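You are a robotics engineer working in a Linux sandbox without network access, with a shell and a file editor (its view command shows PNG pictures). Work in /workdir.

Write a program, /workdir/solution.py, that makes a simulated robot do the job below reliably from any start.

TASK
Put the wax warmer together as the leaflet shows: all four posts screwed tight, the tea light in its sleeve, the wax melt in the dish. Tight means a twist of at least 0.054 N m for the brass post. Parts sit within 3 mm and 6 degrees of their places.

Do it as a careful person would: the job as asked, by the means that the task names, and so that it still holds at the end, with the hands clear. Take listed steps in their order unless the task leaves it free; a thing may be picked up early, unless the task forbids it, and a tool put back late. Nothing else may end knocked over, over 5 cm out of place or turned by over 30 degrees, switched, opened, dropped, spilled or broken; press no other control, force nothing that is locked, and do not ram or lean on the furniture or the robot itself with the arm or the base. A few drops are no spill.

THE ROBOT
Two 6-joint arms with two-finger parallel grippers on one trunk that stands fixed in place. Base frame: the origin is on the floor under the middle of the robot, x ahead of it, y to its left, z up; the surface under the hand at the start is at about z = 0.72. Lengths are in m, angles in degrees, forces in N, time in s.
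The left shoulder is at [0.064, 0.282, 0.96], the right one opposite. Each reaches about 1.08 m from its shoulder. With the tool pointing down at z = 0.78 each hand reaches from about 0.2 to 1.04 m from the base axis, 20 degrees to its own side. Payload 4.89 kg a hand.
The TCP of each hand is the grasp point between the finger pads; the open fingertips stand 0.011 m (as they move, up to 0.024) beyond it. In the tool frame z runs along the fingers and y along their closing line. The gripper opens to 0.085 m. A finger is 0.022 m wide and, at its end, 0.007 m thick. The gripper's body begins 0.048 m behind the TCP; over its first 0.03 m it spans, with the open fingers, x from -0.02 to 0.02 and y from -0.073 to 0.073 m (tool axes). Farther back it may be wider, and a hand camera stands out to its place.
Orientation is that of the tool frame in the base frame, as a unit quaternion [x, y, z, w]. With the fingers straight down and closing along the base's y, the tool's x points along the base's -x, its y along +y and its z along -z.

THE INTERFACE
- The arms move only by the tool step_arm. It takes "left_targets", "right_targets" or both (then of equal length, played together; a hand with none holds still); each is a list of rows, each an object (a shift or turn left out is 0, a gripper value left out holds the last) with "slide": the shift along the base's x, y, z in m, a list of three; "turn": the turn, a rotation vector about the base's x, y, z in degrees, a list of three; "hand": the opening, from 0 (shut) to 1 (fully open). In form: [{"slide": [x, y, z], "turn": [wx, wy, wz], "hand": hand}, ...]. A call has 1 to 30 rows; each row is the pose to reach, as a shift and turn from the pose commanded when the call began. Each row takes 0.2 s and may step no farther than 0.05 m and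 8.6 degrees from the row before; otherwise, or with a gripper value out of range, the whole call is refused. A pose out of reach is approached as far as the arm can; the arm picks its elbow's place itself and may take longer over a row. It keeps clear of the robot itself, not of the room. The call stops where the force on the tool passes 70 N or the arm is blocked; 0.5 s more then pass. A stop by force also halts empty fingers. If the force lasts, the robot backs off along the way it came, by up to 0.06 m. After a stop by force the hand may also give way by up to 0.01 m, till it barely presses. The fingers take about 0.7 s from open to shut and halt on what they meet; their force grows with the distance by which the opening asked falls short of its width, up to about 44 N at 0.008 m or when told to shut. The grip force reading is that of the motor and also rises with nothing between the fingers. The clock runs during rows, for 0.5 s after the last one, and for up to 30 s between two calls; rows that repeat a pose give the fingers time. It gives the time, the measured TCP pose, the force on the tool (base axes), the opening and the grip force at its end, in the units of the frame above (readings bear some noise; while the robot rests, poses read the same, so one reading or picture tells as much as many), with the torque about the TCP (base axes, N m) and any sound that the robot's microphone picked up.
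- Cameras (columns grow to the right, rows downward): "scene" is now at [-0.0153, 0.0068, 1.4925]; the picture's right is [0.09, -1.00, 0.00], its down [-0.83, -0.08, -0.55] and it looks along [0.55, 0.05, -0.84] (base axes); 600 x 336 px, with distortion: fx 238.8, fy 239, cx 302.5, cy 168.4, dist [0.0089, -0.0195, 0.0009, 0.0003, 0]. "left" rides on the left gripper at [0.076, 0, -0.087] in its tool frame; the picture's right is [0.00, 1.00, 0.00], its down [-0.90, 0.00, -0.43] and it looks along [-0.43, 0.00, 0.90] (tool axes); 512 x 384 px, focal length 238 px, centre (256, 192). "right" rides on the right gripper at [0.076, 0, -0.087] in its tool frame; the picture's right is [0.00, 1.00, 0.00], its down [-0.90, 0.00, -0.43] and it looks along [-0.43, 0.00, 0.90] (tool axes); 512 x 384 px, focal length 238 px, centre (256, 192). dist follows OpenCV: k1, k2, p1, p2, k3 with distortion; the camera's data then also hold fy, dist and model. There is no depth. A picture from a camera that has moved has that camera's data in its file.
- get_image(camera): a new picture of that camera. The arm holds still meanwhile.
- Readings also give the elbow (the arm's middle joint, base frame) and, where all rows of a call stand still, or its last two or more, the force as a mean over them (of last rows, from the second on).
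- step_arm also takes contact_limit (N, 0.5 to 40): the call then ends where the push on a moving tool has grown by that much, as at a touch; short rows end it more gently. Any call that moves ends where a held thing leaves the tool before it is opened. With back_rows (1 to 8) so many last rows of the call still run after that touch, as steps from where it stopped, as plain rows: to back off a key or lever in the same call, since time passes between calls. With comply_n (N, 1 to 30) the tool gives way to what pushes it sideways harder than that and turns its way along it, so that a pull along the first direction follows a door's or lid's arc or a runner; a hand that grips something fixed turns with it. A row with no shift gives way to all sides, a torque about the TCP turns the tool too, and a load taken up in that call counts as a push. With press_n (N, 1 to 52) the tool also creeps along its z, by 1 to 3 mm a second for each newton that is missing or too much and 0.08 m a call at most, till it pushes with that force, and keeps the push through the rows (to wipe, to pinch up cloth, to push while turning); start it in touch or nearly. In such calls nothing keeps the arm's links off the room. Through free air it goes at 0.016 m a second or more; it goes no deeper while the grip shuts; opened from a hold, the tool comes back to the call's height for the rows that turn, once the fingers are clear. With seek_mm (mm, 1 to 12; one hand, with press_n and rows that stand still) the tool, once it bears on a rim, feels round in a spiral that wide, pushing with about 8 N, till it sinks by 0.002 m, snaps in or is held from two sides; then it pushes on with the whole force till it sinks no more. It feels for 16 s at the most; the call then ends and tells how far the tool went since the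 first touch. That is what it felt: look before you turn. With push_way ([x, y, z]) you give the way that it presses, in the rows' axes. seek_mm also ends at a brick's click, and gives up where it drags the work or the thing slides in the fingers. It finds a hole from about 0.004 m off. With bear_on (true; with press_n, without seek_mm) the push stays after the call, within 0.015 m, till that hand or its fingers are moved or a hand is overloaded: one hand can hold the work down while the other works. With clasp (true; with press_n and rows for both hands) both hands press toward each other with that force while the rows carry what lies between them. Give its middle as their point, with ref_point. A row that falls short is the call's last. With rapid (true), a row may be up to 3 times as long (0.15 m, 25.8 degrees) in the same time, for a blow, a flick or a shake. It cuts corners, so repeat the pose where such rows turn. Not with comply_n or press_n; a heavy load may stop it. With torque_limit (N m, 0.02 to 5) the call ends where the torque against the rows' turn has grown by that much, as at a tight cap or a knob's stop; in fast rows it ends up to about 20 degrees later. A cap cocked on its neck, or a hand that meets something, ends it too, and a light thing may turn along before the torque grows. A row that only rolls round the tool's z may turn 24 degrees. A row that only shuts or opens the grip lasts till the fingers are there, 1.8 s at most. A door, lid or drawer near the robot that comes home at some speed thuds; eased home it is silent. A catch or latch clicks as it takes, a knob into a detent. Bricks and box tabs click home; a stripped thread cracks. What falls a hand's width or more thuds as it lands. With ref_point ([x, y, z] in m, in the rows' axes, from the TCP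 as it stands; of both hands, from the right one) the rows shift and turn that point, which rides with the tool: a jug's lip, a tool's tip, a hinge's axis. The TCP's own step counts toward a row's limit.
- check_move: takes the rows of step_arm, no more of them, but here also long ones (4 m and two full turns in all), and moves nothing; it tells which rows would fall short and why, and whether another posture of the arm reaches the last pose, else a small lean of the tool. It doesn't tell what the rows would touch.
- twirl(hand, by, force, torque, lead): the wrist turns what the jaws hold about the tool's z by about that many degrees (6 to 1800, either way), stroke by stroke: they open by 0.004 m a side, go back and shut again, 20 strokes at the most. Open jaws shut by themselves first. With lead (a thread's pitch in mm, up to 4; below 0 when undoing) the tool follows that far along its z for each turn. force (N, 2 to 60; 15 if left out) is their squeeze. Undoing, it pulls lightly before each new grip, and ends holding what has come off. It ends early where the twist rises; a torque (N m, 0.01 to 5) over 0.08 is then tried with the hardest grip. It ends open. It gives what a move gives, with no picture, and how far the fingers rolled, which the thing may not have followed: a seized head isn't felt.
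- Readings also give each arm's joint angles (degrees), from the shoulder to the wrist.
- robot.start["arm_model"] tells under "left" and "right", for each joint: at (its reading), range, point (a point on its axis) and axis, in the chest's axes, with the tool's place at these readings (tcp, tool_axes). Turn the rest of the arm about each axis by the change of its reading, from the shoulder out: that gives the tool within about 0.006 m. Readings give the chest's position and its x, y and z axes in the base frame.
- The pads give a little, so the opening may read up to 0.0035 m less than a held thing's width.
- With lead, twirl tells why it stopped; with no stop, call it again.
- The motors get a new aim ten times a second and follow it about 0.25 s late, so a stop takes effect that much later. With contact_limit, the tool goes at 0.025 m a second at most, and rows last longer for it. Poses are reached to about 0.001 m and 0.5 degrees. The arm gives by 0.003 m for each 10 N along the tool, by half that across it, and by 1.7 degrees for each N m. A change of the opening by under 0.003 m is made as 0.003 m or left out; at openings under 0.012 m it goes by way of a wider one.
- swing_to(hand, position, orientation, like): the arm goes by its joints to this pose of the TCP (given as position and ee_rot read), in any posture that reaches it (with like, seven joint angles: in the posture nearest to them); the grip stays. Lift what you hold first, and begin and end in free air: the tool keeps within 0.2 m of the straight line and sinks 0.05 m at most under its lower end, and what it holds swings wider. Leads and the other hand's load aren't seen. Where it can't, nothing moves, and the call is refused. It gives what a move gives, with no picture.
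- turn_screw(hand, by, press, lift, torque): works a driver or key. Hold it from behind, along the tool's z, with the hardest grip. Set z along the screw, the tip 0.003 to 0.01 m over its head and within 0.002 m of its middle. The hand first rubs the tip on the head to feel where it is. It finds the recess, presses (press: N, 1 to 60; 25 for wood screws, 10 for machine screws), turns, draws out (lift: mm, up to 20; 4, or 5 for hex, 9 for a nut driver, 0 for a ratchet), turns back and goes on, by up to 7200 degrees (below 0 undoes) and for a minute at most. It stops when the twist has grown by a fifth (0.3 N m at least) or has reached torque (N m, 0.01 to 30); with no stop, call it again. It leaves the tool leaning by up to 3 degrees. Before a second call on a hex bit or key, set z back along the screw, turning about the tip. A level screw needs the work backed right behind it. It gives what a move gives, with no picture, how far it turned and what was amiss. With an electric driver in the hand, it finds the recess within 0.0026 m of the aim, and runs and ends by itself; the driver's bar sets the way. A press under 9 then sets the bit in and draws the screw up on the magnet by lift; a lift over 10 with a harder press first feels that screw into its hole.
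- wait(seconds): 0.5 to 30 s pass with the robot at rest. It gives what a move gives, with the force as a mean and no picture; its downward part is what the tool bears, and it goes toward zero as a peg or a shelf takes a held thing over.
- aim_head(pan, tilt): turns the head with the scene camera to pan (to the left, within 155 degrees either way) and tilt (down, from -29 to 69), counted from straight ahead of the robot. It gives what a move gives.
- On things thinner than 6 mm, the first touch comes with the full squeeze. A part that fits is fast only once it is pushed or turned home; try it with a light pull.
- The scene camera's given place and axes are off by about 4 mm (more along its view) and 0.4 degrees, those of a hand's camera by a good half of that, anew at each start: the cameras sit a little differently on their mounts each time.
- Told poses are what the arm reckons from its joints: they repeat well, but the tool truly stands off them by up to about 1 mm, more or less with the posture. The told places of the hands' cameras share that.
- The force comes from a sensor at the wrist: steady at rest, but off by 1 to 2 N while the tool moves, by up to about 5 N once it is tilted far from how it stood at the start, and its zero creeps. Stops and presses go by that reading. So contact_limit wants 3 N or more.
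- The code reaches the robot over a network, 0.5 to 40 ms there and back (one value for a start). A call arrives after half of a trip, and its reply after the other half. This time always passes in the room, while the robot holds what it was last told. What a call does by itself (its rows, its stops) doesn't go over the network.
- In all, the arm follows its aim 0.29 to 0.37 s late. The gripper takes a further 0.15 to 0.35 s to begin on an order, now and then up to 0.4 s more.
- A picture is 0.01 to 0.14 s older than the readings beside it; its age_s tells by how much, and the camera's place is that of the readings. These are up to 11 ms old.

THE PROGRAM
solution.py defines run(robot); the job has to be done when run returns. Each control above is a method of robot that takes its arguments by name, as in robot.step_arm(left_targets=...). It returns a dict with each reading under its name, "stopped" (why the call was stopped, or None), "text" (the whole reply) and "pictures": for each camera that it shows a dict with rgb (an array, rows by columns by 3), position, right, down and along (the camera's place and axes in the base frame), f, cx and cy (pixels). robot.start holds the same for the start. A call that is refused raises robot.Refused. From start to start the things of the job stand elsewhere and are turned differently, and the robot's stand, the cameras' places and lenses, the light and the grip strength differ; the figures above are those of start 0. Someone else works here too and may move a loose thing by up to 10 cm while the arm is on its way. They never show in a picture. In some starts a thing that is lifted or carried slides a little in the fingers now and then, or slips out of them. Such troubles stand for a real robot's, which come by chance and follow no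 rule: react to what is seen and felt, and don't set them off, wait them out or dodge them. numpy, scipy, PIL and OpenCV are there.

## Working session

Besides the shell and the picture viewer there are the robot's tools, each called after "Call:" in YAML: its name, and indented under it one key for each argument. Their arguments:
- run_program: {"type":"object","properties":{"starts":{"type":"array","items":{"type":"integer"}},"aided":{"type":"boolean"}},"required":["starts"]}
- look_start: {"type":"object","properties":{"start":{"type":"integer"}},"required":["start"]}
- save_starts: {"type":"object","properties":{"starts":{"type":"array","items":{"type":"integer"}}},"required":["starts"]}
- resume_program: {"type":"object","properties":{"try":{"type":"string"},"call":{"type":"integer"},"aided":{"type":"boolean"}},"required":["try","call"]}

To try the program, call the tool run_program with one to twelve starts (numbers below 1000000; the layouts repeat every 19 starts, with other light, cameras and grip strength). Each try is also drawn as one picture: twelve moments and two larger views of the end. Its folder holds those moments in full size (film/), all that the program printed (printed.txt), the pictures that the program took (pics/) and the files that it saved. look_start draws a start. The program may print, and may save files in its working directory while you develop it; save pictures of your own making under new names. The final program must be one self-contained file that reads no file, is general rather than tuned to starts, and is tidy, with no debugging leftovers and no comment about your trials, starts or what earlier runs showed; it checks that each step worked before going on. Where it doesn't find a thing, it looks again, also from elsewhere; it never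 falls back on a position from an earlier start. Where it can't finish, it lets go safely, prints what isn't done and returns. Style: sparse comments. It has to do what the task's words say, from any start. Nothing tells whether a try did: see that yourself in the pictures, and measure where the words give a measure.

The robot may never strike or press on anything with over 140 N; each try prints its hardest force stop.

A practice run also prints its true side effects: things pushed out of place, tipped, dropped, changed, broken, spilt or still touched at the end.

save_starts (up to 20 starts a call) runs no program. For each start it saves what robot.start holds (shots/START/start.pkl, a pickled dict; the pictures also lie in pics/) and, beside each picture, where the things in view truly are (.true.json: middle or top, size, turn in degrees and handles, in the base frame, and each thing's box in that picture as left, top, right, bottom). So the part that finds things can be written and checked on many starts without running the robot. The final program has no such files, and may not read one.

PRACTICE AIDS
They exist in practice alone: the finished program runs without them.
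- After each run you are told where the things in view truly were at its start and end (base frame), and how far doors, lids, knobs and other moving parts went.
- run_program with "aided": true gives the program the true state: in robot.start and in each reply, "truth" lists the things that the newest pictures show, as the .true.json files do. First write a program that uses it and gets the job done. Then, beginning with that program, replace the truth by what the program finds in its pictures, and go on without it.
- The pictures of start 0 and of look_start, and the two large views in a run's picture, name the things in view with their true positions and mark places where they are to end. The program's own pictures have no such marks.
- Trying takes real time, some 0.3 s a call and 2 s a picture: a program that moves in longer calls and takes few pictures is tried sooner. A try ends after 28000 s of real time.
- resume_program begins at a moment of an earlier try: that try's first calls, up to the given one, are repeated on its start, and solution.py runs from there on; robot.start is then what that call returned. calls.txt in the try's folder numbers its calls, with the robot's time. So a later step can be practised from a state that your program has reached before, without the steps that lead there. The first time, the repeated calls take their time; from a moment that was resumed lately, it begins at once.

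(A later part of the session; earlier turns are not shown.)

```bash
cd /workdir; cat dev/p3_arm.py; cat dev/p4_bench.py
```

```text
# ---------------------------------------------------------------- moving

class Obstacles:
    """Boxes (middle, axes, half sizes) and upright cylinders (x, y, radius, top) over the bench."""

    def __init__(self, floor, boxes=(), cylinders=()):
        self.floor, self.boxes, self.cylinders = floor, list(boxes), list(cylinders)

    def distance(self, points):
        nearest = np.ones(points.shape[:-1])
        for middle, axes, half in self.boxes:
            out = np.abs((points - middle) @ axes) - half
            nearest = np.minimum(nearest, np.linalg.norm(np.maximum(out, 0), axis=-1) + np.minimum(out.max(-1), 0))
        for x, y, radius, top in self.cylinders:
            side, over = np.hypot(points[..., 0] - x, points[..., 1] - y) - radius, points[..., 2] - top
            outside = np.hypot(np.maximum(side, 0), np.maximum(over, 0))
            nearest = np.minimum(nearest, outside + np.minimum(np.maximum(side, over), 0))
        return nearest


def tip_reach(width):
    """How far the fingertips stand beyond the TCP at this opening."""
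    return np.sqrt(0.057 ** 2 - (width / 2 - 0.005) ** 2) - 0.033


def hand_spheres(width):
    """Spheres (x, y, z, radius) in the tool frame; the first twelve are the fingers."""
    tip, half = tip_reach(width), width / 2
    pairs = [(x, s) for x in (-1, 1) for s in (-1, 1)]
    spheres = [(0.007 * x, s * (half + 0.004), tip - 0.004, 0.0045) for x, s in pairs]
    spheres += [(0.005 * x, s * (half + 0.007), tip - back, 0.008) for x, s in pairs for back in (0.015, 0.029)]
    knee, hip = np.array([half + 0.024, tip - 0.049]), np.array([0.053 + 0.1 * width, -0.064 - 0.25 * width])
    for y, z in (knee, (knee + hip) / 2, hip, (half + 0.004, tip - 0.048)):
        spheres += [(0.009 * x, s * y, z, 0.012) for x, s in pairs]
    spheres += [(0, y, -0.073, 0.025) for y in (-0.02, 0.02)]
    spheres += [(0, 0, z, 0.041) for z in (-0.118, -0.15, -0.18, -0.21)] + [(0, 0, -0.255, 0.052)]
    spheres += [(x, y, -0.098, 0.018) for x in (0.087, -0.042) for y in (-0.012, 0.012)] + [(0.056, 0, -0.113, 0.012)]
    return np.array(spheres)


class Arm:
    UPPER, FORE, ASIDE, WRIST, TOOL = 0.425, 0.392, 0.134, 0.1, 0.242

    def __init__(self, robot, name):
        self.robot, self.name, self.state = robot, name, robot.start
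        self.side = 1 if name == 'right' else -1
        self.root = np.array([0.06, -0.42 * self.side, 0.96])
        self.load = np.zeros((0, 4))

    def call(self, control, **arguments):
        self.state = getattr(self.robot, control)(**arguments)
        return self.state

    def rows(self, rows, **options):
        return self.call('step_arm', **{self.name + '_targets': rows}, **options)

    def reading(self, name):
        return self.state[f'{self.name}_{name}']

    @property
    def position(self):
        return np.array(self.reading('position'), float)

    @property
    def axes(self):
        return Rotation.from_quat(self.reading('ee_rot')).as_matrix()

    @property
    def width(self):
        return self.reading('gripper_width')

    def posture(self, positions, axes):
        """For each pose: reach to spare, swing and roll angles, and points along the arm."""
        tool = axes[:, :, 2]
        wrist = positions - self.TOOL * tool
        out = wrist - self.root
        span = np.maximum(np.hypot(out[:, 0], out[:, 1]), self.ASIDE + 1e-6)
        swing = bearing(out) - self.side * np.arcsin(self.ASIDE / span)
        ahead, left = way(swing), way(swing + np.pi / 2)
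        link = unit(np.cross(tool, left))
        bend = wrist - self.WRIST * link
        far, high = ((bend - self.root) * ahead).sum(1), bend[:, 2] - self.root[2]
        stretch = np.hypot(far, high)
        lift = np.arctan2(high, far) + np.arccos(
            np.clip((self.UPPER ** 2 + stretch ** 2 - self.FORE ** 2) / (2 * self.UPPER * stretch), -1, 1))
        elbow = self.root + self.UPPER * (np.cos(lift)[:, None] * ahead + np.sin(lift)[:, None] * UP)
        roll = np.arctan2((np.cross(-axes[:, :, 0], link) * tool).sum(1), (-axes[:, :, 0] * link).sum(1))
        spare = np.minimum(self.UPPER + self.FORE - 0.006 - stretch, np.minimum(span - 0.2, stretch - 0.2))
        spare = np.minimum(spare, (rad(168) - np.abs(roll)) * 0.1)
        end = bend - self.side * self.ASIDE * left
        points = [elbow + (end - elbow) * t for t in np.linspace(0, 1, 9)]
        points += [end + (bend - end) * t for t in (-0.1, 0.5, 1.0)] + [bend - 0.02 * link, (bend + wrist) / 2]
        return spare, swing, roll, np.stack(points, 1)

    def clearance(self, obstacles, positions, axes, width, load=None):
        """Free space round arm, hand and load at each pose; -1 where the pose is out of reach."""
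        positions, axes = np.reshape(positions, (-1, 3)), np.reshape(axes, (-1, 3, 3))
        spare, _, _, links = self.posture(positions, axes)
        hand = hand_spheres(width)
        spheres = np.vstack([hand, self.load if load is None else load])
        points = np.concatenate([positions[:, None] + np.einsum('nij,mj->nmi', axes, spheres[:, :3]), links], 1)
        radii = np.concatenate([spheres[:, 3], np.full(links.shape[1], 0.052)])
        may_go_low = np.zeros(len(radii))
        may_go_low[:12] = may_go_low[len(hand):len(spheres)] = 0.03
        free = np.minimum(obstacles.distance(points), points[..., 2] - obstacles.floor + may_go_low) - radii
        return np.where(spare > 0, free.min(1), -1.0)

    def unfold(self, position, axes):
        """A pose as position, lean and heading, the heading counted so that the wrist stays within its turn."""
        tool = axes[:, 2]
        lean = unit(np.cross(-UP, tool)) * np.arccos(np.clip(-tool[2], -1, 1))
        _, swing, roll, _ = self.posture(position[None], axes[None])
        near = swing[0] + roll[0]
        return np.r_[position, lean[:2], near + wrap(bearing(-(turn(-lean) @ axes)[:, 0]) - near)]

    @staticmethod
    def between(start, end, step, angle):
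        change = end - start
        swing = np.hypot(change[3], change[4]) + abs(change[5]) / (1 if np.abs(change[:5]).max() > 0.004 else 2)
        count = int(max(1, np.ceil(np.linalg.norm(change[:3]) / step), np.ceil(swing / angle)))
        path = start + change * np.linspace(0, 1, count + 1)[:, None]
        zero = np.zeros(len(path))
        return path[:, :3], turn(np.c_[path[:, 3:5], zero]) @ turn(np.c_[zero, zero, path[:, 5]]) @ DOWN

    def route(self, obstacles, position, axes, width, margin=0.015):
        """Waypoints of a free path; near its ends it may be as tight as they are."""
        start, goal = self.unfold(self.position, self.axes), self.unfold(position, axes)
        ends = self.clearance(obstacles, [self.position, position], [self.axes, axes], width)
        if ends[1] < -0.5:
            raise NoWay('a place is out of reach')

        def free(a, b):
            positions, frames = self.between(a, b, 0.012, rad(6))
            need = margin
            for end, room in zip((start, goal), ends):
                need = np.minimum(need, room - 0.002 + 0.2 * np.linalg.norm(positions - end[:3], axis=1))
            return (self.clearance(obstacles, positions, frames, width) >= np.maximum(need, -0.5))[1:].all()

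        random = np.random.default_rng(0)
        options = [[]]
        for rise in (0.02, 0.05, 0.09):
            high = max(start[2], goal[2]) + rise
            options.append([np.r_[end[:2], high, end[3:]] for end in (start, goal)])
        for spread in np.linspace(0.3, 2.0, 400):
            shares = np.sort(random.uniform(size=random.integers(1, 4)))
            jitter = spread * random.normal(size=(len(shares), 6)) * [0.06, 0.06, 0.04, 0.2, 0.2, 0.4]
            jitter[:, 2] = np.abs(jitter[:, 2])
            options.append(list(start + shares[:, None] * (goal - start) + jitter))
        for vias in options:
            stops = [start, *vias, goal]
            if all(free(a, b) for a, b in zip(stops, stops[1:])):
                return stops
        raise NoWay('there is no free path')

    def follow(self, stops, step=0.03, hand=None, **options):
        """Runs through the waypoints; gives the reason of a stop, if any."""
        legs = [self.between(a, b, step, rad(8)) for a, b in zip(stops, stops[1:])]
        poses = [pose for positions, frames in legs for pose in zip(positions[1:], frames[1:])]
        poses += [poses[-1]] * 2
        origin, frame = legs[0][0][0], legs[0][1][0]
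        while poses:
            rows = []
            while poses and len(rows) < 30:
                twist = Rotation.from_matrix(poses[0][1] @ frame.T).as_rotvec(degrees=True)
                if np.linalg.norm(twist) > 160:
                    break
                last = poses.pop(0)
                rows.append({'slide': (last[0] - origin).tolist(), 'turn': twist.tolist()})
            if hand is not None:
                rows[0]['hand'] = min(1.0, hand / 0.085)
            origin, frame = last
            if self.rows(rows, **options)['stopped']:
                return self.state['stopped']
        return None

    def line(self, position, axes=None, **options):
        axes = self.axes if axes is None else axes
        return self.follow([self.unfold(self.position, self.axes), self.unfold(position, axes)], **options)

    def travel(self, obstacles, position, axes, hand=None):
        stops = self.route(obstacles, position, axes, max(self.width, hand or 0))
        if self.follow(stops, step=0.025 if len(self.load) else 0.04, hand=hand):
            raise Trouble(self.state['stopped'])

    def settle(self, position, axes):
        for _ in range(3):
            off = Rotation.from_matrix(axes @ self.axes.T).magnitude()
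            if np.linalg.norm(position - self.position) < 0.00035 and off < rad(0.3):
                break
            self.line(position, axes, step=0.01)

    def touch(self, position, axes=None, step=0.0015, force=4):
        """Creeps toward the position; tells whether something was met."""
        return bool(self.line(position, axes, step=step, contact_limit=force))

    def stir(self):
        """Bears down lightly while going round in a tiny circle, so that a part on the edge of its seat slips in."""
        path = 0.0013 * way(np.arange(14) * np.pi / 4) * np.minimum(1, np.arange(1, 15) / 4)[:, None]
        self.rows([{'slide': shift} for shift in path.tolist() + [[0, 0, 0]] * 3], press_n=3.5, push_way=[0, 0, -1])

    def open(self, width):
        self.rows([{'hand': min(1.0, width / 0.085)}])

    def close(self):
        self.rows([{'hand': 0.0}])
        return self.width


# ---------------------------------------------------------------- the bench

# The fixed surroundings, as boxes (middle, half sizes) from the rack, which is screwed to the bench.
SURROUNDINGS = [((0.0, 0.0, 0.0), (0.016, 0.096, RACK_TOP)),
                ((0.0, 0.462, 0.28), (0.23, 0.3, 1.0)),
                ((-0.28, 0.457, -0.17), (0.06, 0.3, 0.5)),
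                ((0.35, 0.0, 0.28), (0.1, 2.0, 1.0)),
                ((0.016, -0.72, 0.0), (0.06, 0.1, 0.08)),
                ((-0.17, -0.74, 0.0), (0.085, 0.1, 0.045)),
                ((-0.215, -0.6, 0.0), (0.026, 0.036, 0.033))]
BENCH_TOP = (-0.315, 0.2), (-0.66, 0.13)
SCREWED_IN = BASE_TOP - STUD


class Bench:
    """What is known of the room and of the state of the work."""

    def __init__(self):
        self.floor = BENCH
        self.rack = self.leaflet = self.base = None
        self.stock = list(range(len(SLOTS)))  # the rack's slots that hold a post
        self.posts = {}  # for each filled hole, the height of the post's foot
        self.fitted = []
        self.loose = {}
        self.astray = {}  # where each part was last that may now lie anyhow
        self.letdowns = []  # places where a part only seemed to be

    def places(self, step, inset=0.0):
        xs, ys = (np.arange(low + inset, high - inset, step) for low, high in BENCH_TOP)
        return lattice(self.rack.position[0] + xs, self.rack.position[1] + ys, self.floor)

    def filled_rack(self, *more):
        shape = [(x, y, 0.0063, RACK_TOP, RACK_TOP) for x, y, _ in SLOTS]
        for slot in (*self.stock, *more):
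            shape += post_shape(*SLOTS[slot], hidden=RACK_TOP - SLOTS[slot, 2])
        return replace(self.rack, model=MODELS['rack']._replace(shape=shape))

    def warmer(self):
        """The base with all that has been put on it."""
        model = MODELS['top ring' if 'top ring' in self.fitted else 'base']
        lift = PARTS['top ring'].seat * ('top ring' in self.fitted) * UP
        shape = list(MODELS['base'].shape)
        for hole, (x, y, z) in enumerate(HOLES):
            if hole in self.posts:
                shape += post_shape(x, y, self.posts[hole])
            else:
                shape += [(x, y, radius, z + 0.0002, z + 0.0002) for radius in (0.0025, 0.005)]
        for name in self.fitted:
            seat = PARTS[name].seat
            shape += [(x, y, radius, bottom + seat, top + seat) for x, y, radius, bottom, top in MODELS[name].shape]
        return replace(self.base, model=Model(shape, CLAY, circle(0.045, 0.018, 16) + lift, model.around[:12] + lift))

    def seat(self, name, hole=None):
        place = HOLES[hole] * [1, 1, 0] if name == 'post' else np.zeros(3)
        return Thing(MODELS[name], self.base.at(place + PARTS[name].seat * UP), self.base.axes)

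    def obstacles(self, skip=None):
        boxes, cylinders = [], []
        if self.rack:
            boxes += [(self.rack.position + middle, np.eye(3), np.array(half)) for middle, half in SURROUNDINGS]
            cylinders += [(*self.rack.at(SLOTS[slot])[:2], POST_RADIUS, self.floor + SLOTS[slot, 2] + POST_LENGTH)
                          for slot in self.stock]
        if self.leaflet:
            boxes.append((self.leaflet.at(SHEET @ [0.02, 0, 0.144]), self.leaflet.axes @ SHEET, np.array([0.02, 0.21, 0.144])))
        for name, thing in self.loose.items():
            if name != skip:
                part = PARTS[name]
                half = np.array([part.radius, part.radius, part.height / 2])
                if thing.upright:
                    cylinders.append((*thing.position[:2], part.radius, thing.position[2] + part.height))
                else:
                    boxes.append((thing.at(half * UP), thing.axes, half))
        if self.base:
            cylinders += [(*self.base.at(HOLES[hole])[:2], POST_RADIUS, self.floor + foot + POST_LENGTH)
                          for hole, foot in self.posts.items()]
            if skip != 'base':
                cylinders.append((*self.base.position[:2], BASE_RADIUS, self.floor + BASE_TOP))
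                cylinders += [(*self.base.position[:2], PARTS[name].radius, self.floor + PARTS[name].seat + PARTS[name].height)
                              for name in self.fitted]
        return Obstacles(self.floor, boxes, cylinders)

    def mask(self, view, things):
        """The picture without the leaflet, the rack and these things, which could be taken for a loose part."""
        view = copy(view)
        view.clear = view.clear.copy()
        view.hide(self.leaflet.at(lattice(0, [-0.21, 0.21], [0.02, 0.3]) @ SHEET.T))
        view.hide(self.rack.at(lattice([-0.018, 0.018], [-0.1, 0.1], [0, RACK_TOP])))
        for thing in (self.filled_rack(), *things):
            for x, y, radius, bottom, top in thing.model.shape:
                view.hide(thing.at(np.vstack([circle(radius + 0.002, z) for z in (bottom, top + 0.003)]) + [x, y, 0]))
        return view

    def lookalikes(self, name):
        """The known things that have nearly the colour of this part."""
        if name != 'post':
            return []
        shape = [piece for hole, foot in self.posts.items() for piece in post_shape(*HOLES[hole, :2], foot)]
        posts = replace(self.base, model=MODELS['post']._replace(shape=shape))
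        return [posts] + [thing for other, thing in self.loose.items() if other == 'sleeve']

    def guesses(self, name, view):
        """Where the thing may stand upright on the bench, the likeliest place first."""
        found = []
        for guess in spot([view], MODELS[name], self.places(0.004), count=3):
            thing = fit([view], scan([view], guess, 0.012, spins(45 * (name in ('base', 'top ring')), 9)))
            thing.support *= guess.support * 0.4 ** sum(gap(place, thing.position) < 0.02 for place in self.letdowns)
            if all(other == name or gap(known.position, thing.position) > 0.025 or known.support < thing.support
                   for other, known in self.loose.items()):
                found.append(thing)
        return sorted(found, key=lambda thing: -thing.support)

    def survey(self, view):
        """Notes where the loose parts stand; gives the names of those that the picture shows."""
        view, seen = self.mask(view, [self.warmer()] if self.base else []), []
        for name in reversed(PARTS):
            if name != 'post' and name not in self.fitted and name not in self.astray:
                for guess in self.guesses(name, view)[:1]:
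                    if guess.support > 0.2:
                        self.loose[name] = guess
                        seen.append(name)
        return seen

    def rests(self, name):
        """The attitudes in which the part can rest on the bench, each with the height of its middle."""
        middle = MODELS[name].face.mean(0)[2]
        headings = [] if name in ('top ring', 'dish') else rad(np.arange(0, 180 if name == 'post' else 360, 15.0))
        return [(np.eye(3), middle)] + [(tipped(heading, QUARTER), PARTS[name].radius) for heading in headings]

    def make_out(self, name, views, place):
        """The part's pose, however it lies about this place, from pictures taken all round it."""
        model, cover = MODELS[name], [self.warmer()]
        masked = [self.mask(view, self.lookalikes(name)) for view in views]
        if name == 'post':
            guesses = carve_posts(masked, *(centre + ticks(half, 0.002) for centre, half in
                                            zip((*place[:2], self.floor + 0.045), (0.12, 0.12, 0.065))))
        else:
            level = lattice(place[0] + ticks(0.08, 0.005), place[1] + ticks(0.08, 0.005), self.floor)
            raised = np.vstack([level + height * UP for height in np.arange(0, PARTS[name].seat + 0.02, 0.007)])
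            raised = raised[self.obstacles(name).distance(raised + model.face.mean(0)) > -0.003]
            guesses = spot(masked, model, raised, count=2) + spot(masked, model, level, self.rests(name), 1)
            if gap(place, self.base.position) < 0.08:
                guesses.append(self.seat(name))
        leans = rad(lattice(ticks(2, 1), ticks(2, 1), 0)) * (4 if name == 'post' else 10)
        fits = []
        for guess in guesses:
            thing = scan(views, guess, 0.01, leans @ guess.axes.T, cover, rise=0.008)
            if name == 'top ring':
                thing = scan(views, thing, 0.002, spins(45, 3) @ thing.axes.T, cover)
            fits.append(fit(views, thing, 0.005, 0.2, cover))
            for level in self.levelled(name, fits[-1]):
                fits.append(fit(views, scan(views, level, 0.006, spins(4, 2), cover), cover=cover))
                fits[-1].support += 0.06
        plain = model._replace(around=model.around + 9)
        fits = [thing for thing in fits if max(view.likeness(plain, thing.position[None], thing.axes) for view in views) > 0.2]
        found = max(fits, key=lambda thing: thing.support, default=None)
        if found and name == 'post':
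            found = right_way_round(views, found, cover)
        return found

    def levelled(self, name, thing):
        """The poses close to this one in which the part would rest squarely on the bench or in its seat."""
        part, along = PARTS[name], thing.axes[:, 2]
        heights = [0.0, SLOTS[0, 2], part.seat] if name == 'post' else [0.0, part.seat]
        rests = [(UP * np.sign(along[2]), height + part.height / 2) for height in heights]
        rests.append((unit(along * [1, 1, 0]), part.radius))
        for direction, height in rests:
            centre = thing.at(part.height / 2 * UP)
            if direction @ along > 0.96 and abs(centre[2] - self.floor - height) < 0.006:
                axes = turn(unit(np.cross(along, direction)) * np.arccos(min(1.0, direction @ along))) @ thing.axes
                yield Thing(thing.model, np.r_[centre[:2], self.floor + height] - part.height / 2 * direction, axes)
```

```bash
cd /workdir; sed -n 1,290p dev/p5_job.py
```

```text
# ---------------------------------------------------------------- the job

SEEN, SURE = 0.45, 0.6  # shares of a thing's edges that a picture bears out
HOVER = 0.055
TRIES = 10


class Job:
    def __init__(self, robot):
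        self.robot, self.arm, self.bench = robot, Arm(robot, 'right'), Bench()
        self.lens = np.array([0.076, 0.0, -0.087]), self.arm.axes.T @ camera_pose(robot.start['pictures']['right'])[1]
        self.holding = self.held = None  # the held part's name, and its pose in the tool frame

    # -- looking

    def look(self):
        arm = self.arm
        picture = self.robot.get_image(camera='right')['pictures']['right']
        spheres = hand_spheres(arm.width)
        spheres = spheres[spheres[:, 2] > -0.09]
        blockers = np.c_[arm.position + spheres[:, :3] @ arm.axes.T, 1.3 * spheres[:, 3]]
        return View(picture, (arm.position + arm.axes @ self.lens[0], arm.axes @ self.lens[1]), blockers)

    def tour(self, poses):
        """A picture from each of these poses that the arm can get to."""
        for position, axes in poses:
            try:
                self.arm.travel(self.bench.obstacles(), position, axes, hand=None if self.held else 0.085)
            except NoWay:
                continue
            yield self.look()

    def overviews(self):
        stations = (-0.13, -0.22, 0), (-0.1, -0.08, 30), (-0.08, -0.42, -10), (-0.2, -0.25, 0), (-0.05, -0.2, 70)
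        return self.tour((self.bench.rack.at([x, y, 0.3]), aim(rad(heading))) for x, y, heading in stations)

    def close_views(self, place, height):
        """Pictures of a place from three sides."""
        outward, obstacles, poses = bearing(place - self.arm.root), self.bench.obstacles(), []
        for roll in (110, 0, -110):
            options = [(np.r_[place[:2], self.bench.floor + height + rise] - back * way(heading), aim(heading, rad(pitch)))
                       for heading in outward + rad(roll) * np.array([1, 0.7, 0.45])
                       for rise, back, pitch in ((0, 0.015, 0), (0, 0.04, 15), (0.03, 0.08, 25))]
            poses += [pose for pose in options if self.arm.clearance(obstacles, *pose, 0.085) > 0.02][:1]
        return list(self.tour(poses))

    def find_rack(self):
        """Finds the rack and the leaflet behind it."""
        bench, first = self.bench, View(self.robot.start['pictures']['scene'])
        places = lattice(np.arange(0.45, 0.95, 0.005), np.arange(-0.1, 0.5, 0.005), BENCH)
        for view in self.tour((np.array([0.49, y, 1.06]), aim(0, rad(pitch))) for y, pitch in ((0.02, 25), (0.06, 10), (-0.05, 35))):
            for guess in spot([first, view], MODELS['rack'], places, count=3):
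                bench.rack = guess
                bench.rack = fit([view], scan([view], bench.filled_rack(), 0.025))
                if bench.rack.support > 0.35:
                    sheet = MODELS['leaflet']
                    behind = bench.rack.position + lattice(np.arange(0.02, 0.12, 0.003), np.arange(-0.32, -0.06, 0.003), 0)
                    turns = [(spin(angle), sheet.face.mean(0)[2]) for angle in rad(ticks(8, 1))]
                    for bench.leaflet in spot([first, view], sheet, behind + sheet.face.mean(0) * [1, 1, 0], turns, 1):
                        return
            bench.rack = None
        raise Trouble('the rack or the leaflet is not to be seen')

    def calibrate(self):
        """Finds the base, and from four views of it the camera's true seat on the hand and the bench's height."""
        bench, arm = self.bench, self.arm
        for view in self.overviews():
            bench.base = None
            bench.survey(view)
            for guess in bench.guesses('base', bench.mask(view, []))[:1]:
                bench.base, sightings = guess, []
                for roll, pitch, height in ((0, -25, 0.09), (-100, 0, 0.08), (0, 30, 0.07), (100, 0, 0.08)) * 3:
                    heading = bearing(bench.base.position - arm.root) + rad(roll)
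                    arm.travel(bench.obstacles(), bench.base.position + height * UP, aim(heading, rad(pitch)))
                    view = self.look()
                    found = fit([view], scan([view], bench.warmer(), 0.015, spins(45, 3)), rise=0.005)
                    if found.support < SEEN:
                        break
                    bench.base = replace(found, position=np.r_[found.position[:2], bench.floor])
                    sightings = sightings[-3:] + [(view, found)]
                    if len(sightings) == 4:
                        mount, base, misfit = calibrate(sightings)
                        if misfit < 3:
                            self.lens = self.lens[0] + self.lens[1] @ mount[:3], self.lens[1] @ turn(mount[3:])
                            bench.base, bench.floor = base, base.position[2]
                            bench.rack.position[2] = bench.floor
                            return
        raise Trouble('the base is not to be seen')

    @staticmethod
    def sight(view, thing, cover=(), turning=False):
        """The thing as a close picture shows it at or about its last place; None if it is not there."""
        found = fit([view], scan([view], thing, 0.015, spins(6 * turning, 2), cover), cover=cover)
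        if found.support < SURE:
            places = thing.middle + lattice(ticks(0.13, 0.004), ticks(0.13, 0.004), 0)
            for guess in [found] * turning + spot([view], thing.model, places, [(thing.axes, 0.0)], 2):
                other = fit([view], scan([view], guess, 0.012, spins(180 * turning, 4), cover), cover=cover)
                if other.support > max(found.support, SEEN) + 0.05:
                    found = other
        return found if found.support > SEEN else None

    def sight_warmer(self):
        """Brings the base's place up to date; tells whether it was still where the arm took it to be."""
        bench, before = self.bench, self.bench.base
        others = self.tour((before.position + [x, y, 0.2], aim(bearing(before.position - self.arm.root)))
                           for x, y in ((0, 0), (0.05, 0.05), (-0.03, 0.1), (-0.03, -0.1), (-0.1, 0)))
        for moved, view in enumerate(chain([self.look()], others)):
            found = self.sight(view, bench.warmer(), [self.carried()] if self.held else [], turning=True)
            if found:
                bench.base = found
                return not moved and gap(found.position, before.position) < 0.01 and abs(wrap(found.yaw - before.yaw)) < 0.2
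        raise Trouble('the base is not to be seen')

    def inspect(self, name, place):
        """The part's pose, however it lies about this place; None if it is not there."""
        bench, part = self.bench, PARTS[name]
        for _ in range(2):
            near_warmer = gap(place, bench.base.position) < 0.12
            views = self.close_views(place, 0.13 + near_warmer * (0.02 + 0.3 * part.seat))
            found = bench.make_out(name, views, place) if len(views) > 1 else None
            if not found or found.support < 0.3:
                return None
            if near_warmer:
                warmer = fit(views, scan(views, bench.warmer(), 0.008, spins(6, 2), [found]), cover=[found])
                if warmer.support > 0.3:
                    bench.base = warmer
                else:
                    self.sight_warmer()
            place, off = found.middle, gap(found.middle, place)
            if off < 0.045:
                break
        return found if found.support > 0.36 else None

    def locate(self, name):
        """Finds the part: standing on the bench or, if it has been handled, wherever it has ended up."""
        bench, hints, tried = self.bench, [], []
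        if name in bench.astray:
            bench.loose.pop(name, None)
        for view in self.overviews():
            if name in bench.survey(view):
                return bench.loose[name]
            masked = bench.mask(view, bench.lookalikes(name))
            hints += spot([masked], MODELS[name], bench.places(0.005), bench.rests(name), 2)
            if name in bench.astray and not tried:
                tried.append(bench.astray[name])
                if found := self.inspect(name, tried[0]):
                    return found
        for hint in sorted(hints, key=lambda hint: -hint.support):
            if len(tried) < 4 and all(gap(hint.middle, place) > 0.04 for place in tried):
                tried.append(hint.middle)
                if found := self.inspect(name, hint.middle):
                    return found
        raise Trouble(f'the {name} is not to be seen')

    # -- handling

    def carried(self):
        """The held thing, in the base frame."""
        arm = self.arm
        return Thing(self.held.model, arm.position + arm.axes @ self.held.position, arm.axes @ self.held.axes)

    def has_hold(self):
        return self.arm.width > PARTS[self.holding].grip - 0.005

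    def check_hold(self):
        if not self.has_hold():
            raise Trouble(f'the {self.holding} has left the fingers')

    def best(self, obstacles, positions, axes, costs, width, heights):
        """Which of the poses is cheapest, given room at these heights over it; also that room."""
        arm, positions, axes = self.arm, np.array(positions), np.array(axes)
        room = np.min([arm.clearance(obstacles, positions + height * UP, axes, width, load=np.zeros((0, 4)))
                       for height in heights], axis=0)
        merit = 30 * np.minimum(room, 0.04) + 70 * np.minimum(room, 0.025) + 200 * np.minimum(room, 0.006)
        choice = int(np.argmax(merit - costs - 0.1 * np.abs(arm.posture(positions, axes)[2])))
        if room[choice] < -0.03:
            raise NoWay('there is no room for the hand')
        return choice, room[choice]

    def plan_grasp(self, name, thing):
        part, ring = PARTS[name], name == 'top ring'
        heights, pitches = [part.tips], [0] if ring else [0, 15, 25, 35, 40, 45, 50, -15, -25, -35, -45]
        if name == 'post':
            pitches = range(30, 70, 5) if thing.upright else [-75, -68, -60, -50, -40, 30, 40, 50, 60]
            heights += [] if thing.upright else [0.008, 0.028, 0.041, 0.067]
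        options, costs = [], []
        for height, pitch in product(heights, pitches):
            axes = aim(QUARTER / 2, rad(pitch))
            position = (height + 0.008) * UP + (0.008 - tip_reach(part.grip)) * axes[:, 2] + 0.0364 * ring * axes[:, 1]
            for angle in np.arange(0, 360, 90 if ring else 5):
                turned = replace(thing, axes=thing.axes @ spin(rad(angle)))
                frame = turned.axes @ axes
                if frame[2, 2] < -0.3 and (ring or abs(frame[2, 1]) < 0.1):
                    lowest = (turned.at(position) + tip_reach(part.grip) * frame[:, 2])[2] - 0.011 * abs(frame[2, 0])
                    lift = max(0.0, self.bench.floor + 0.0012 - lowest)
                    options.append(Grasp(turned, position + lift * turned.axes[2], axes, 0.0, 0.0))
                    costs.append(0.04 * abs(pitch) + 2 * (pitch != 0) - 1.2 * (name == 'post' and pitch < 0) + 100 * lift
                                 + 30 * abs(height - part.tips) + 10 * abs(frame[2, 1]) + 0.1 * (3 - np.trace(frame.T @ self.arm.axes)))
        if not options:
            raise NoWay(f'the {name} lies so that it cannot be gripped')
        poses = [each.thing.at(each.position) for each in options], [each.thing.axes @ each.axes for each in options]
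        for spare in (0.016 if ring or name == 'post' else 0.022, 0.009):
            choice, room = self.best(self.bench.obstacles(name), *poses, np.array(costs), part.grip + spare, (0, 0.025, HOVER))
            if room > 0.01:
                break
        return options[choice]._replace(width=part.grip + spare, room=room)

    def sight_again(self, name, thing):
        """The part as it is seen from just over it, or None."""
        bench, view = self.bench, self.look()
        if name in bench.astray:
            return thing if fit([view], thing, 0.001, 0.01, [bench.warmer()]).support > 0.25 else None
        if name != 'post':
            return self.sight(view, thing, [bench.warmer()], turning=name == 'top ring')
        slot = int(np.argmin(np.linalg.norm(bench.rack.at(SLOTS) - thing.position, axis=1)))
        rack = fit([view], scan([view], bench.filled_rack(slot), 0.012))
        if rack.support < SEEN:
            return None
        bench.rack = rack
        return replace(thing, position=rack.at(SLOTS[slot]))

    def pick(self, name, thing):
        arm, bench, part = self.arm, self.bench, PARTS[name]
        for _ in range(4):
            bench.loose[name] = thing
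            planned, position, axes, width, _ = self.plan_grasp(name, thing)
            arm.travel(bench.obstacles(), planned.at(position) + HOVER * UP, planned.axes @ axes, hand=width)
            thing = self.sight_again(name, planned)
            if thing is None:
                bench.letdowns.append(planned.position)
                raise Trouble(f'the {name} is not where it seemed to be')
            if gap(planned.position, thing.position) < 0.008 and np.trace(planned.axes.T @ thing.axes) > 2.98:
                break
        else:
            raise Trouble(f'the {name} does not stay in one place')
        bench.loose[name], bench.astray[name] = thing, thing.middle
        goal, frame = thing.at(position), thing.axes @ axes
        arm.line(goal + 0.04 * UP, frame)
        arm.settle(goal + 0.04 * UP, frame)
        if arm.touch(goal, frame, step=0.005, force=6):
            raise Trouble(f'the fingers met something on their way round the {name}')
        arm.settle(goal, frame)
        if abs(arm.close() - part.grip) > 0.004:
            raise Trouble(f'the fingers did not close on the {name}')
        foot = (thing.position - arm.position) @ arm.axes
        self.holding = name
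        self.held = Thing(thing.model, np.r_[foot[0], -position @ axes[:, 1], foot[2]], arm.axes.T @ thing.axes)
        rings = [circle(max(0.0, part.radius - 0.007), z, 12 if part.radius > 0.01 else 1)
                 for z in np.linspace(0.007, part.height - 0.007, 1 + int(part.height / 0.014))]
        arm.load = np.pad(self.held.at(np.vstack(rings)), ((0, 0), (0, 1)), constant_values=0.008)
        del bench.loose[name]
        arm.line(arm.position + 0.045 * UP, frame, step=0.012)
        self.check_hold()

    def pose_for(self, position, axes):
        """The tool's pose that puts the held thing there."""
        frame = axes @ self.held.axes.T
        return position - frame @ self.held.position, frame

    def release(self, rise):
        arm, name = self.arm, self.holding
        self.bench.astray[name] = self.carried().middle
        self.holding, self.held, arm.load = None, None, arm.load[:0]
        arm.open(PARTS[name].grip + (0.018 if name == 'post' else 0.008))
        arm.line(arm.position + rise * UP, step=0.015)

    def set_down(self):
        """Stands the held thing on a free, handy spot of the bench."""
        arm, bench, name = self.arm, self.bench, self.holding
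        obstacles, now = bench.obstacles(), self.carried()
        places = bench.places(0.025, inset=0.08)
        places = places[places[:, 0] < bench.rack.position[0] - 0.04]
        room = obstacles.distance(places + 0.005 * UP)
        options = list(product(places[room >= min(0.09, np.quantile(room, 0.9))], rad(ticks(170, 20))))
        poses = [self.pose_for(place, spin(angle)) for place, angle in options]
        costs = [5 * gap(place, now.position) + 2 * gap(place, arm.root) + 0.2 * (3 - np.trace(frame.T @ arm.axes))
                 for (place, _), (_, frame) in zip(options, poses)]
        choice, _ = self.best(obstacles, *zip(*poses), np.array(costs), PARTS[name].grip + 0.01, (0.003, HOVER))
        position, axes = poses[choice]
        arm.travel(obstacles, position + 0.03 * UP, axes)
        self.check_hold()
        arm.touch(position - 0.006 * UP, axes, step=0.002)
        bench.loose[name] = self.carried()
        self.release(HOVER)

    def feel_in(self, position, axes):
        """Lowers the held thing into its seat, which lies lower than the rim round it."""
        arm, name = self.arm, self.holding
```

```bash
cd /workdir; sed -n 291,560p dev/p5_job.py; cat dev/lib.py; cat dev/pk.py
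```

```text
        rim, ahead = PARTS[name].rim, bearing(axes[:, 1]) + QUARTER
        level, start = rim, 0.018
        for far, angle in ((0, 0), (2.5, 0), (2.5, 180), (0, 0), (2.5, 60), (2.5, 240), (2.5, 120), (2.5, 300), (5, 0), (5, 180)):
            aimed = position + 0.001 * far * way(ahead + rad(angle))
            arm.settle(aimed + start * UP, axes)
            met = arm.touch(aimed - 0.005 * UP, axes)
            self.check_hold()
            if not met:
                raise Trouble(f'the {name} met nothing')
            if name == 'wax melt':
                return
            level = max(level, arm.position[2] - position[2])
            if arm.position[2] - position[2] > level - 0.7 * rim:
                arm.stir()
            height = arm.position[2] - position[2]
            if height < level - rim / 2:
                return
            start = height + rim + 0.003
            arm.line(np.r_[arm.position[:2], position[2] + start], axes, step=0.006)
        raise Trouble(f'the {name} does not go in')

    def place(self, holes=(None,)):
        """Puts the held thing in its seat; a post goes into the handiest of the holes, which is given back."""
        arm, bench, name = self.arm, self.bench, self.holding
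        part = PARTS[name]
        above = 0.03 if name == 'post' else max(0.103 - part.seat, 0.008) + 0.025
        options = list(product(holes, rad(np.arange(0, 360, 10.0 if name == 'post' else 90.0))))

        def pose(hole, angle):
            seat = bench.seat(name, hole)
            return self.pose_for(seat.position, seat.axes @ spin(angle))

        for _ in range(4):
            poses = [pose(*option) for option in options]
            costs = [0.2 * (3 - np.trace(frame.T @ arm.axes)) - 10 * bench.seat(name, hole).position[0]
                     for (hole, _), (_, frame) in zip(options, poses)]
            choice, room = self.best(bench.obstacles('base'), *zip(*poses), np.array(costs), part.grip + 0.01, (0, above))
            if room < -0.015:
                raise NoWay(f'there is no room to put the {name} in')
            position, axes = poses[choice]
            arm.travel(bench.obstacles(), position + above * UP - 0.8 * part.radius * unit(axes[:, 0] * [1, 1, 0]), axes)
            self.check_hold()
            if self.sight_warmer():
                break
        else:
            raise Trouble('the base does not stay in one place')
        position, axes = pose(*options[choice])
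        arm.line(position + above * UP, axes, step=0.015)
        arm.settle(position + above * UP, axes)
        arm.touch(position + (0.018 + part.rim) * UP, axes, step=0.005, force=5)
        self.check_hold()
        self.feel_in(position, axes)
        self.release(0.045 if name == 'post' else above + 0.02)
        return options[choice][0]

    def make_room(self, name, thing):
        """Moves the nearest loose part away if it keeps the fingers from the thing; tells whether it did."""
        bench = self.bench
        if name not in bench.astray or self.plan_grasp(name, thing).room > 0:
            return False
        gaps = {other: gap(each.position, thing.middle) - PARTS[other].radius
                for other, each in bench.loose.items() if other != name}
        if min(gaps.values(), default=1) > PARTS[name].radius + 0.025:
            return False
        bench.loose[name] = thing
        nearest = min(gaps, key=gaps.get)
        self.pick(nearest, bench.loose[nearest])
        self.set_down()
        del bench.astray[nearest]
        return True

    # -- the posts

    def set_post(self):
        """Stands a post in a free hole: one that has gone astray, else the next from the rack."""
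        bench = self.bench
        holes = [hole for hole in range(len(HOLES)) if hole not in bench.posts]
        if 'post' not in bench.astray:
            slot = bench.stock.pop(0)
            try:
                self.pick('post', Thing(MODELS['post'], bench.rack.at(SLOTS[slot]), np.eye(3)))
            finally:
                if 'post' not in bench.astray:
                    bench.stock.append(slot)
        else:
            post = self.locate('post')
            for hole in holes:
                if post.upright and np.linalg.norm(post.position - bench.seat('post', hole).position + 0.002 * UP) < 0.004:
                    bench.posts[hole] = PARTS['post'].seat
                    return
            if self.make_room('post', post):
                return
            self.pick('post', post)
        if -self.held.position @ self.held.axes[:, 2] < 0.035:
            self.set_down()
        else:
            bench.posts[self.place(holes)] = PARTS['post'].seat

    def tighten(self, hole):
        arm, bench = self.arm, self.bench
        rolls = rad(np.arange(162, -163, -9.0))
        height = (SHOULDER - 0.024 + tip_reach(0.012)) * UP
        for _ in range(4):
            grasp = bench.seat('post', hole).position + height
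            headings = arm.posture(grasp[None], aim(0)[None])[1][0] + rolls
            foot = bench.posts.pop(hole)
            room = arm.clearance(bench.obstacles(), [grasp] * len(rolls), [aim(heading) for heading in headings], 0.022)
            bench.posts[hole] = foot
            free = max(np.split(np.arange(len(rolls)), np.flatnonzero(room < 0.006)), key=len)
            free = free[room[free] >= 0.006]
            if len(free) < 10:
                raise NoWay('there is no room to turn the post')
            first, last = headings[free[0]], headings[free[-1]]
            arm.travel(bench.obstacles(), grasp + 0.04 * UP, aim(first), hand=0.03)
            if self.sight_warmer():
                break
        else:
            raise Trouble('the base does not stay in one place')
        grasp = bench.seat('post', hole).position + height
        bench.astray['post'] = grasp
        del bench.posts[hole]
        arm.settle(grasp + 0.04 * UP, aim(first))
        if arm.touch(grasp, aim(first), step=0.005, force=6):
            raise Trouble('the fingers met something on their way round the post')
        arm.settle(grasp, aim(first))
        twist = self.screw(first, last)
        print(f'Post {len(bench.posts) + 1} is tight: {twist:.3f} N m.')
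        bench.posts[hole] = SCREWED_IN
        del bench.astray['post']
        arm.open(0.03)
        arm.line(arm.position + 0.05 * UP)

    def screw(self, first, last):
        """Turns the post between the fingers in, in strokes from the first heading to the last; gives the final twist."""
        arm, turned = self.arm, 0.0
        zero = np.mean([arm.call('wait', seconds=0.5)['right_moment'][2] for _ in range(6)])

        def heading():
            return np.degrees(arm.unfold(arm.position, arm.axes)[5])

        def grip(need):
            if heading() - np.degrees(last) < need:
                arm.open(0.022)
                back = np.degrees(first) - heading()
                arm.rows([{'turn': [0, 0, angle]} for angle in [*np.linspace(0, back, int(back / 23) + 2)[1:], back]])
            if arm.width > 0.016 and abs(arm.close() - PARTS['post'].grip) > 0.004:
                raise Trouble('the fingers did not close on the post')

        for _ in range(30):
            grip(50)
            before, (step, limit) = heading(), (23, 0.07) if turned < 1150 else (11, 0.05)
            angles = np.arange(step, before - np.degrees(last) + 3, step)
            stopped = arm.rows([{'turn': [0, 0, -angle]} for angle in angles], torque_limit=limit, press_n=5)['stopped']
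            turned += before - heading()
            if stopped or turned > 1600:
                grip(40)
                twists = []
                while len(twists) < 3 or len(twists) < 12 and 0.025 < np.mean(twists[-3:]) < 1.6 * TIGHT:
                    arm.rows([{'turn': [0, 0, -3]}] * 2, press_n=8, bear_on=True)
                    twists.append(arm.reading('moment')[2] - zero)
                if np.mean(twists[-3:]) >= 1.6 * TIGHT:
                    return np.mean(twists[-3:])
                if len(twists) == 12 and np.mean(twists[4:]) > 1.15 * TIGHT:
                    return np.mean(twists[4:])
            if turned > 2300:
                break
        raise Trouble('the post does not come tight')

    def mount_post(self):
        """Takes one post a step further; tells whether it is tight."""
        for hole, foot in self.bench.posts.items():
            if foot != SCREWED_IN:
                self.tighten(hole)
                return True
        self.set_post()
        return False

    # -- the other parts

    def fit_part(self, name):
        """Takes the part a step further; tells whether it is seen to sit in its place."""
        bench, thing = self.bench, self.locate(name)
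        off = thing.position - bench.seat(name).position
        if np.hypot(*off[:2]) < 0.0025 and abs(off[2]) < 0.0025 and thing.axes[2, 2] > np.cos(rad(5)):
            print(f'The {name} is in its place, {1000 * np.linalg.norm(off):.1f} mm off.')
            bench.fitted.append(name)
            del bench.astray[name]
            return True
        if not self.make_room(name, thing):
            self.pick(name, thing)
            if self.held.axes[2, 2] > -0.99:
                self.set_down()
            else:
                self.place()
        return False

    # -- troubles

    def regroup(self):
        """Gets the hand empty and clear."""
        arm, clear = self.arm, self.bench.floor + 0.14
        arm.call('wait', seconds=1)
        if not self.held:
            arm.open(arm.width + 0.012)
        elif not self.has_hold():
            self.release(0.0)
        arm.line(np.r_[arm.position[:2], max(arm.position[2], clear)], step=0.015)
        if self.held:
            self.set_down()

    def persist(self, step, *arguments):
        """Repeats a step until it tells that it is done, getting clear after each trouble."""
        troubled = False
        for _ in range(TRIES):
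            try:
                if troubled:
                    self.regroup()
                troubled = False
                if step(*arguments):
                    return
            except Trouble as trouble:
                print(f'Trouble: {trouble}.')
                troubled = True
        raise Trouble('too many tries')

    def assemble(self):
        left = Arm(self.robot, 'left')
        left.line(np.r_[left.position[:2], 1.13], step=0.04)
        left.line(np.array([0.22, 0.22, 1.13]), aim(0), step=0.04)
        self.find_rack()
        self.calibrate()
        for _ in HOLES:
            self.persist(self.mount_post)
        for name in list(PARTS)[1:]:
            self.persist(self.fit_part, name)

    def withdraw(self):
        arm = self.arm
        try:
            if self.held:
                self.regroup()
        except Trouble:
            if self.held:
                arm.touch(np.r_[arm.position[:2], self.bench.floor], step=0.004)
                self.release(HOVER)
        arm.open(arm.width + 0.012)
        arm.line(np.r_[arm.position[:2], max(arm.position[2], self.bench.floor + 0.24)])


def run(robot):
    job = Job(robot)
    try:
        job.assemble()
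        print('The wax warmer is assembled.')
    except (Trouble, robot.Refused) as trouble:
        posts = len(HOLES) - list(job.bench.posts.values()).count(SCREWED_IN)
        missing = [f'{posts} of the posts'] * (posts > 0) + [name for name in list(PARTS)[1:] if name not in job.bench.fitted]
        print(f'Gave up ({trouble}). Not done: {", ".join(missing)}.')
    job.withdraw()
import sys,glob,os,pickle
D='/workdir/dev/'
for f in ('p1_core.py','p2_see.py','p3_arm.py'): exec(compile(open(D+f).read(),f,'exec'))
np.set_printoptions(precision=2,suppress=True,linewidth=200)
def load(f):
    q=pickle.load(open(f,'rb')); q['rgb']=cv2.imdecode(q['rgb'],1); return q
def blockers(q):
    st=q['state']; A=Rotation.from_quat(st['right_ee_rot']).as_matrix(); S=hand_spheres(st['right_gripper_width'])
    S=S[S[:,2]>-0.09]
    return np.c_[st['right_position']+S[:,:3]@A.T,S[:,3]*1.3]
def view(f,mount=np.zeros(6)):
    q=load(f)
    if 'scene' in f: v=View(q)
    else:
        st=q['state']; A=Rotation.from_quat(st['right_ee_rot']).as_matrix(); C=A@M0
        v=View(q,(st['right_position']+A@[0.076,0,-0.087]+C@mount[:3],C@turn(mount[3:])),blockers(q))
    v.q=q; v.f=f; return v
M0=Rotation.from_matrix([[0,-0.9023,-0.4312],[1,0,0],[0,-0.4312,0.9023]]).as_matrix()
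def tr(v,n): 
    return [t for t in v.q['truth'] if t['name']==n]
def draw(v,things,cover=(),s=3,h=80,txt=''):
    im=cv2.resize(v.q['rgb'][...,::-1],None,fx=s,fy=s,interpolation=cv2.INTER_CUBIC).copy()
    for t in things:
        P,px,n=v.outline(t,cover)
        for p in px: cv2.circle(im,tuple(int(x) for x in ((p+.5)*s-.5)*16),12,(0,255,0),-1,cv2.LINE_AA,4)
    c=v.project(things[0].at([0,0,0.02]))*s
    im=cv2.getRectSubPix(im,(2*h*s,2*h*s),(float(np.clip(c[0],0,im.shape[1])),float(np.clip(c[1],0,im.shape[0]))))[::-1,::-1].copy()
    cv2.putText(im,txt,(3,14),0,0.45,(0,255,255),1); return im
def sheet(ims,cols,out='/tmp/a.png'):
    ims=list(ims)
    while len(ims)%cols: ims.append(ims[0]*0)
    cv2.imwrite(out,np.vstack([np.hstack(ims[i:i+cols]) for i in range(0,len(ims),cols)]))
Hs=HOLES
def base_shape(): return MODELS['base']._replace(shape=MODELS['base'].shape+[(*h[:2],r,0.0202,0.0202) for h in Hs for r in (0.0025,0.005)])
def mount_of(R,show=False):
    vs=[view(f) for f in sorted(glob.glob(f'runs/{R}/*cal.pkl'))]
    b=tr(vs[0],'warmer base')[0]
    T=Thing(base_shape(),np.r_[b['centre'][:2],0.72],spin(rad(b['yaw']+45)))
    S=[(v,fit([v],v.scan(T,0.01,rad([-2,0,2])),0.005)) for v in vs]
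    m,B,e=calibrate(S)
    if show:
        print(R,m[:3]*1000,np.degrees(m[3:]),(B.position-T.position)*1000,e)
        for v in vs:
            v=view(v.f,m); t=fit([v],B,0.005); print('    ',(t.position-B.position)*1000)
    return m
RUNS=('010_start0','012_start3','012_start11','012_start16')
RK={'010_start0':(0.59,0.337),'012_start3':(0.64,0.287),'012_start11':(0.64,0.387),'012_start16':(0.69,0.287)}
ZB={'010_start0':-1.07,'012_start3':-.76,'012_start11':-.59,'012_start16':-.97}
def post(x,y,z,lo=0): return [(x,y,0.006,z+max(lo,0.008),z+0.081),(x,y,0.003,z+0.081,z+0.087)]
import json
def shot(s,cam):
    d=pickle.load(open(f'/workdir/shots/{s}/start.pkl','rb')); q=dict(d['pictures'][cam]); q['truth']=json.load(open(f'/workdir/shots/{s}/pics/000_{cam}.true.json'))['things']
    B=np.zeros((0,4))
    if cam!='scene':
        A=Rotation.from_quat(d[cam+'_ee_rot']).as_matrix(); S=hand_spheres(0.085); S=S[S[:,2]>-0.09]; B=np.c_[d[cam+'_position']+S[:,:3]@A.T,S[:,3]*1.3]
    v=View(q,None,B); v.q=q; v.f=f'{s}{cam}'; return v
def truths(s):
    T={}
    for c in ('scene','left','right'):
        for x in json.load(open(f'/workdir/shots/{s}/pics/000_{c}.true.json'))['things']:
            if x['name']=='brass post': T.setdefault('posts',set()).add(tuple(x['centre']))
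            else: T.setdefault(x['name'],x)
    T['posts']=sorted(T['posts'],key=lambda p:p[1]); return T
for f in ('p4_bench.py','p5_job.py'): exec(compile(open(D+f).read(),f,'exec'))
TN={'tea light':'tea light','sleeve':'amber glass sleeve','top ring':'top ring','dish':'melt dish','wax melt':'wax melt','base':'warmer base','post':'brass post'}
def jview(f):
    """view + bench from a picture saved by wrap.py"""
    q=load(f); st=q['state']
    if 'scene' in f: v=View(q)
    else:
        A=Rotation.from_quat(st['right_ee_rot']).as_matrix(); v=View(q,(st['right_position']+A@q['lens'][0],A@q['lens'][1]),blockers(q))
    v.q=q; v.f=f; j=q['job']; b=Bench(); T=lambda n,t: t and Thing(MODELS[n],*t)
    b.floor=j['floor']; b.rack=T('rack',j['rack']); b.leaflet=T('leaflet',j['leaflet']); b.base=T('base',j['base']); b.stock=j['stock']; b.posts=j['posts']; b.fitted=j['fitted']
    b.loose={k:T(k,t) for k,t in j['loose'].items()}; b.astray=j.get('astray',{})
    return v,b
def true_bench(s):
    T=truths(s); b=Bench(); rk=np.r_[(np.array(T['posts'][-1])-[0,0.072,0])[:2],0.72]; b.rack=Thing(MODELS['rack'],rk,np.eye(3))
    L=T.get('wax warmer leaflet') or {7:dict(centre=[0.936,-0.066],yaw=-93),8:dict(centre=[0.84,0.05],yaw=-90)}[s]
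    b.leaflet=Thing(MODELS['leaflet'],np.r_[L['centre'][:2],0.72]-0.094*way(rad(L['yaw']+90)),spin(rad(L['yaw']+90)))
    th=lambda n: Thing(MODELS[n],np.r_[T[TN[n]]['centre'][:2],0.72],spin(rad(T[TN[n]]['yaw']+45)))
    b.base=th('base'); b.loose={n:th(n) for n in list(PARTS)[1:]}
    return b
import sys,pickle,cv2,numpy as np
def load(f):
    q=pickle.load(open(f,'rb')); q['rgb']=cv2.imdecode(q['rgb'],1); return q
if __name__=='__main__':
    out,cols,sc=sys.argv[1],int(sys.argv[2]),float(sys.argv[3]); ims=[]
    for f in sys.argv[4:]:
        im=load(f)['rgb'][::-1,::-1,::-1].copy(); im=cv2.resize(im,None,fx=sc,fy=sc,interpolation=cv2.INTER_CUBIC)
        cv2.putText(im,f.split('/')[-1][:-4],(5,18),0,0.55,(0,255,255),1); ims.append(im)
    while len(ims)%cols: ims.append(ims[0]*0)
    cv2.imwrite(out,np.vstack([np.hstack(ims[i:i+cols]) for i in range(0,len(ims),cols)]))
```

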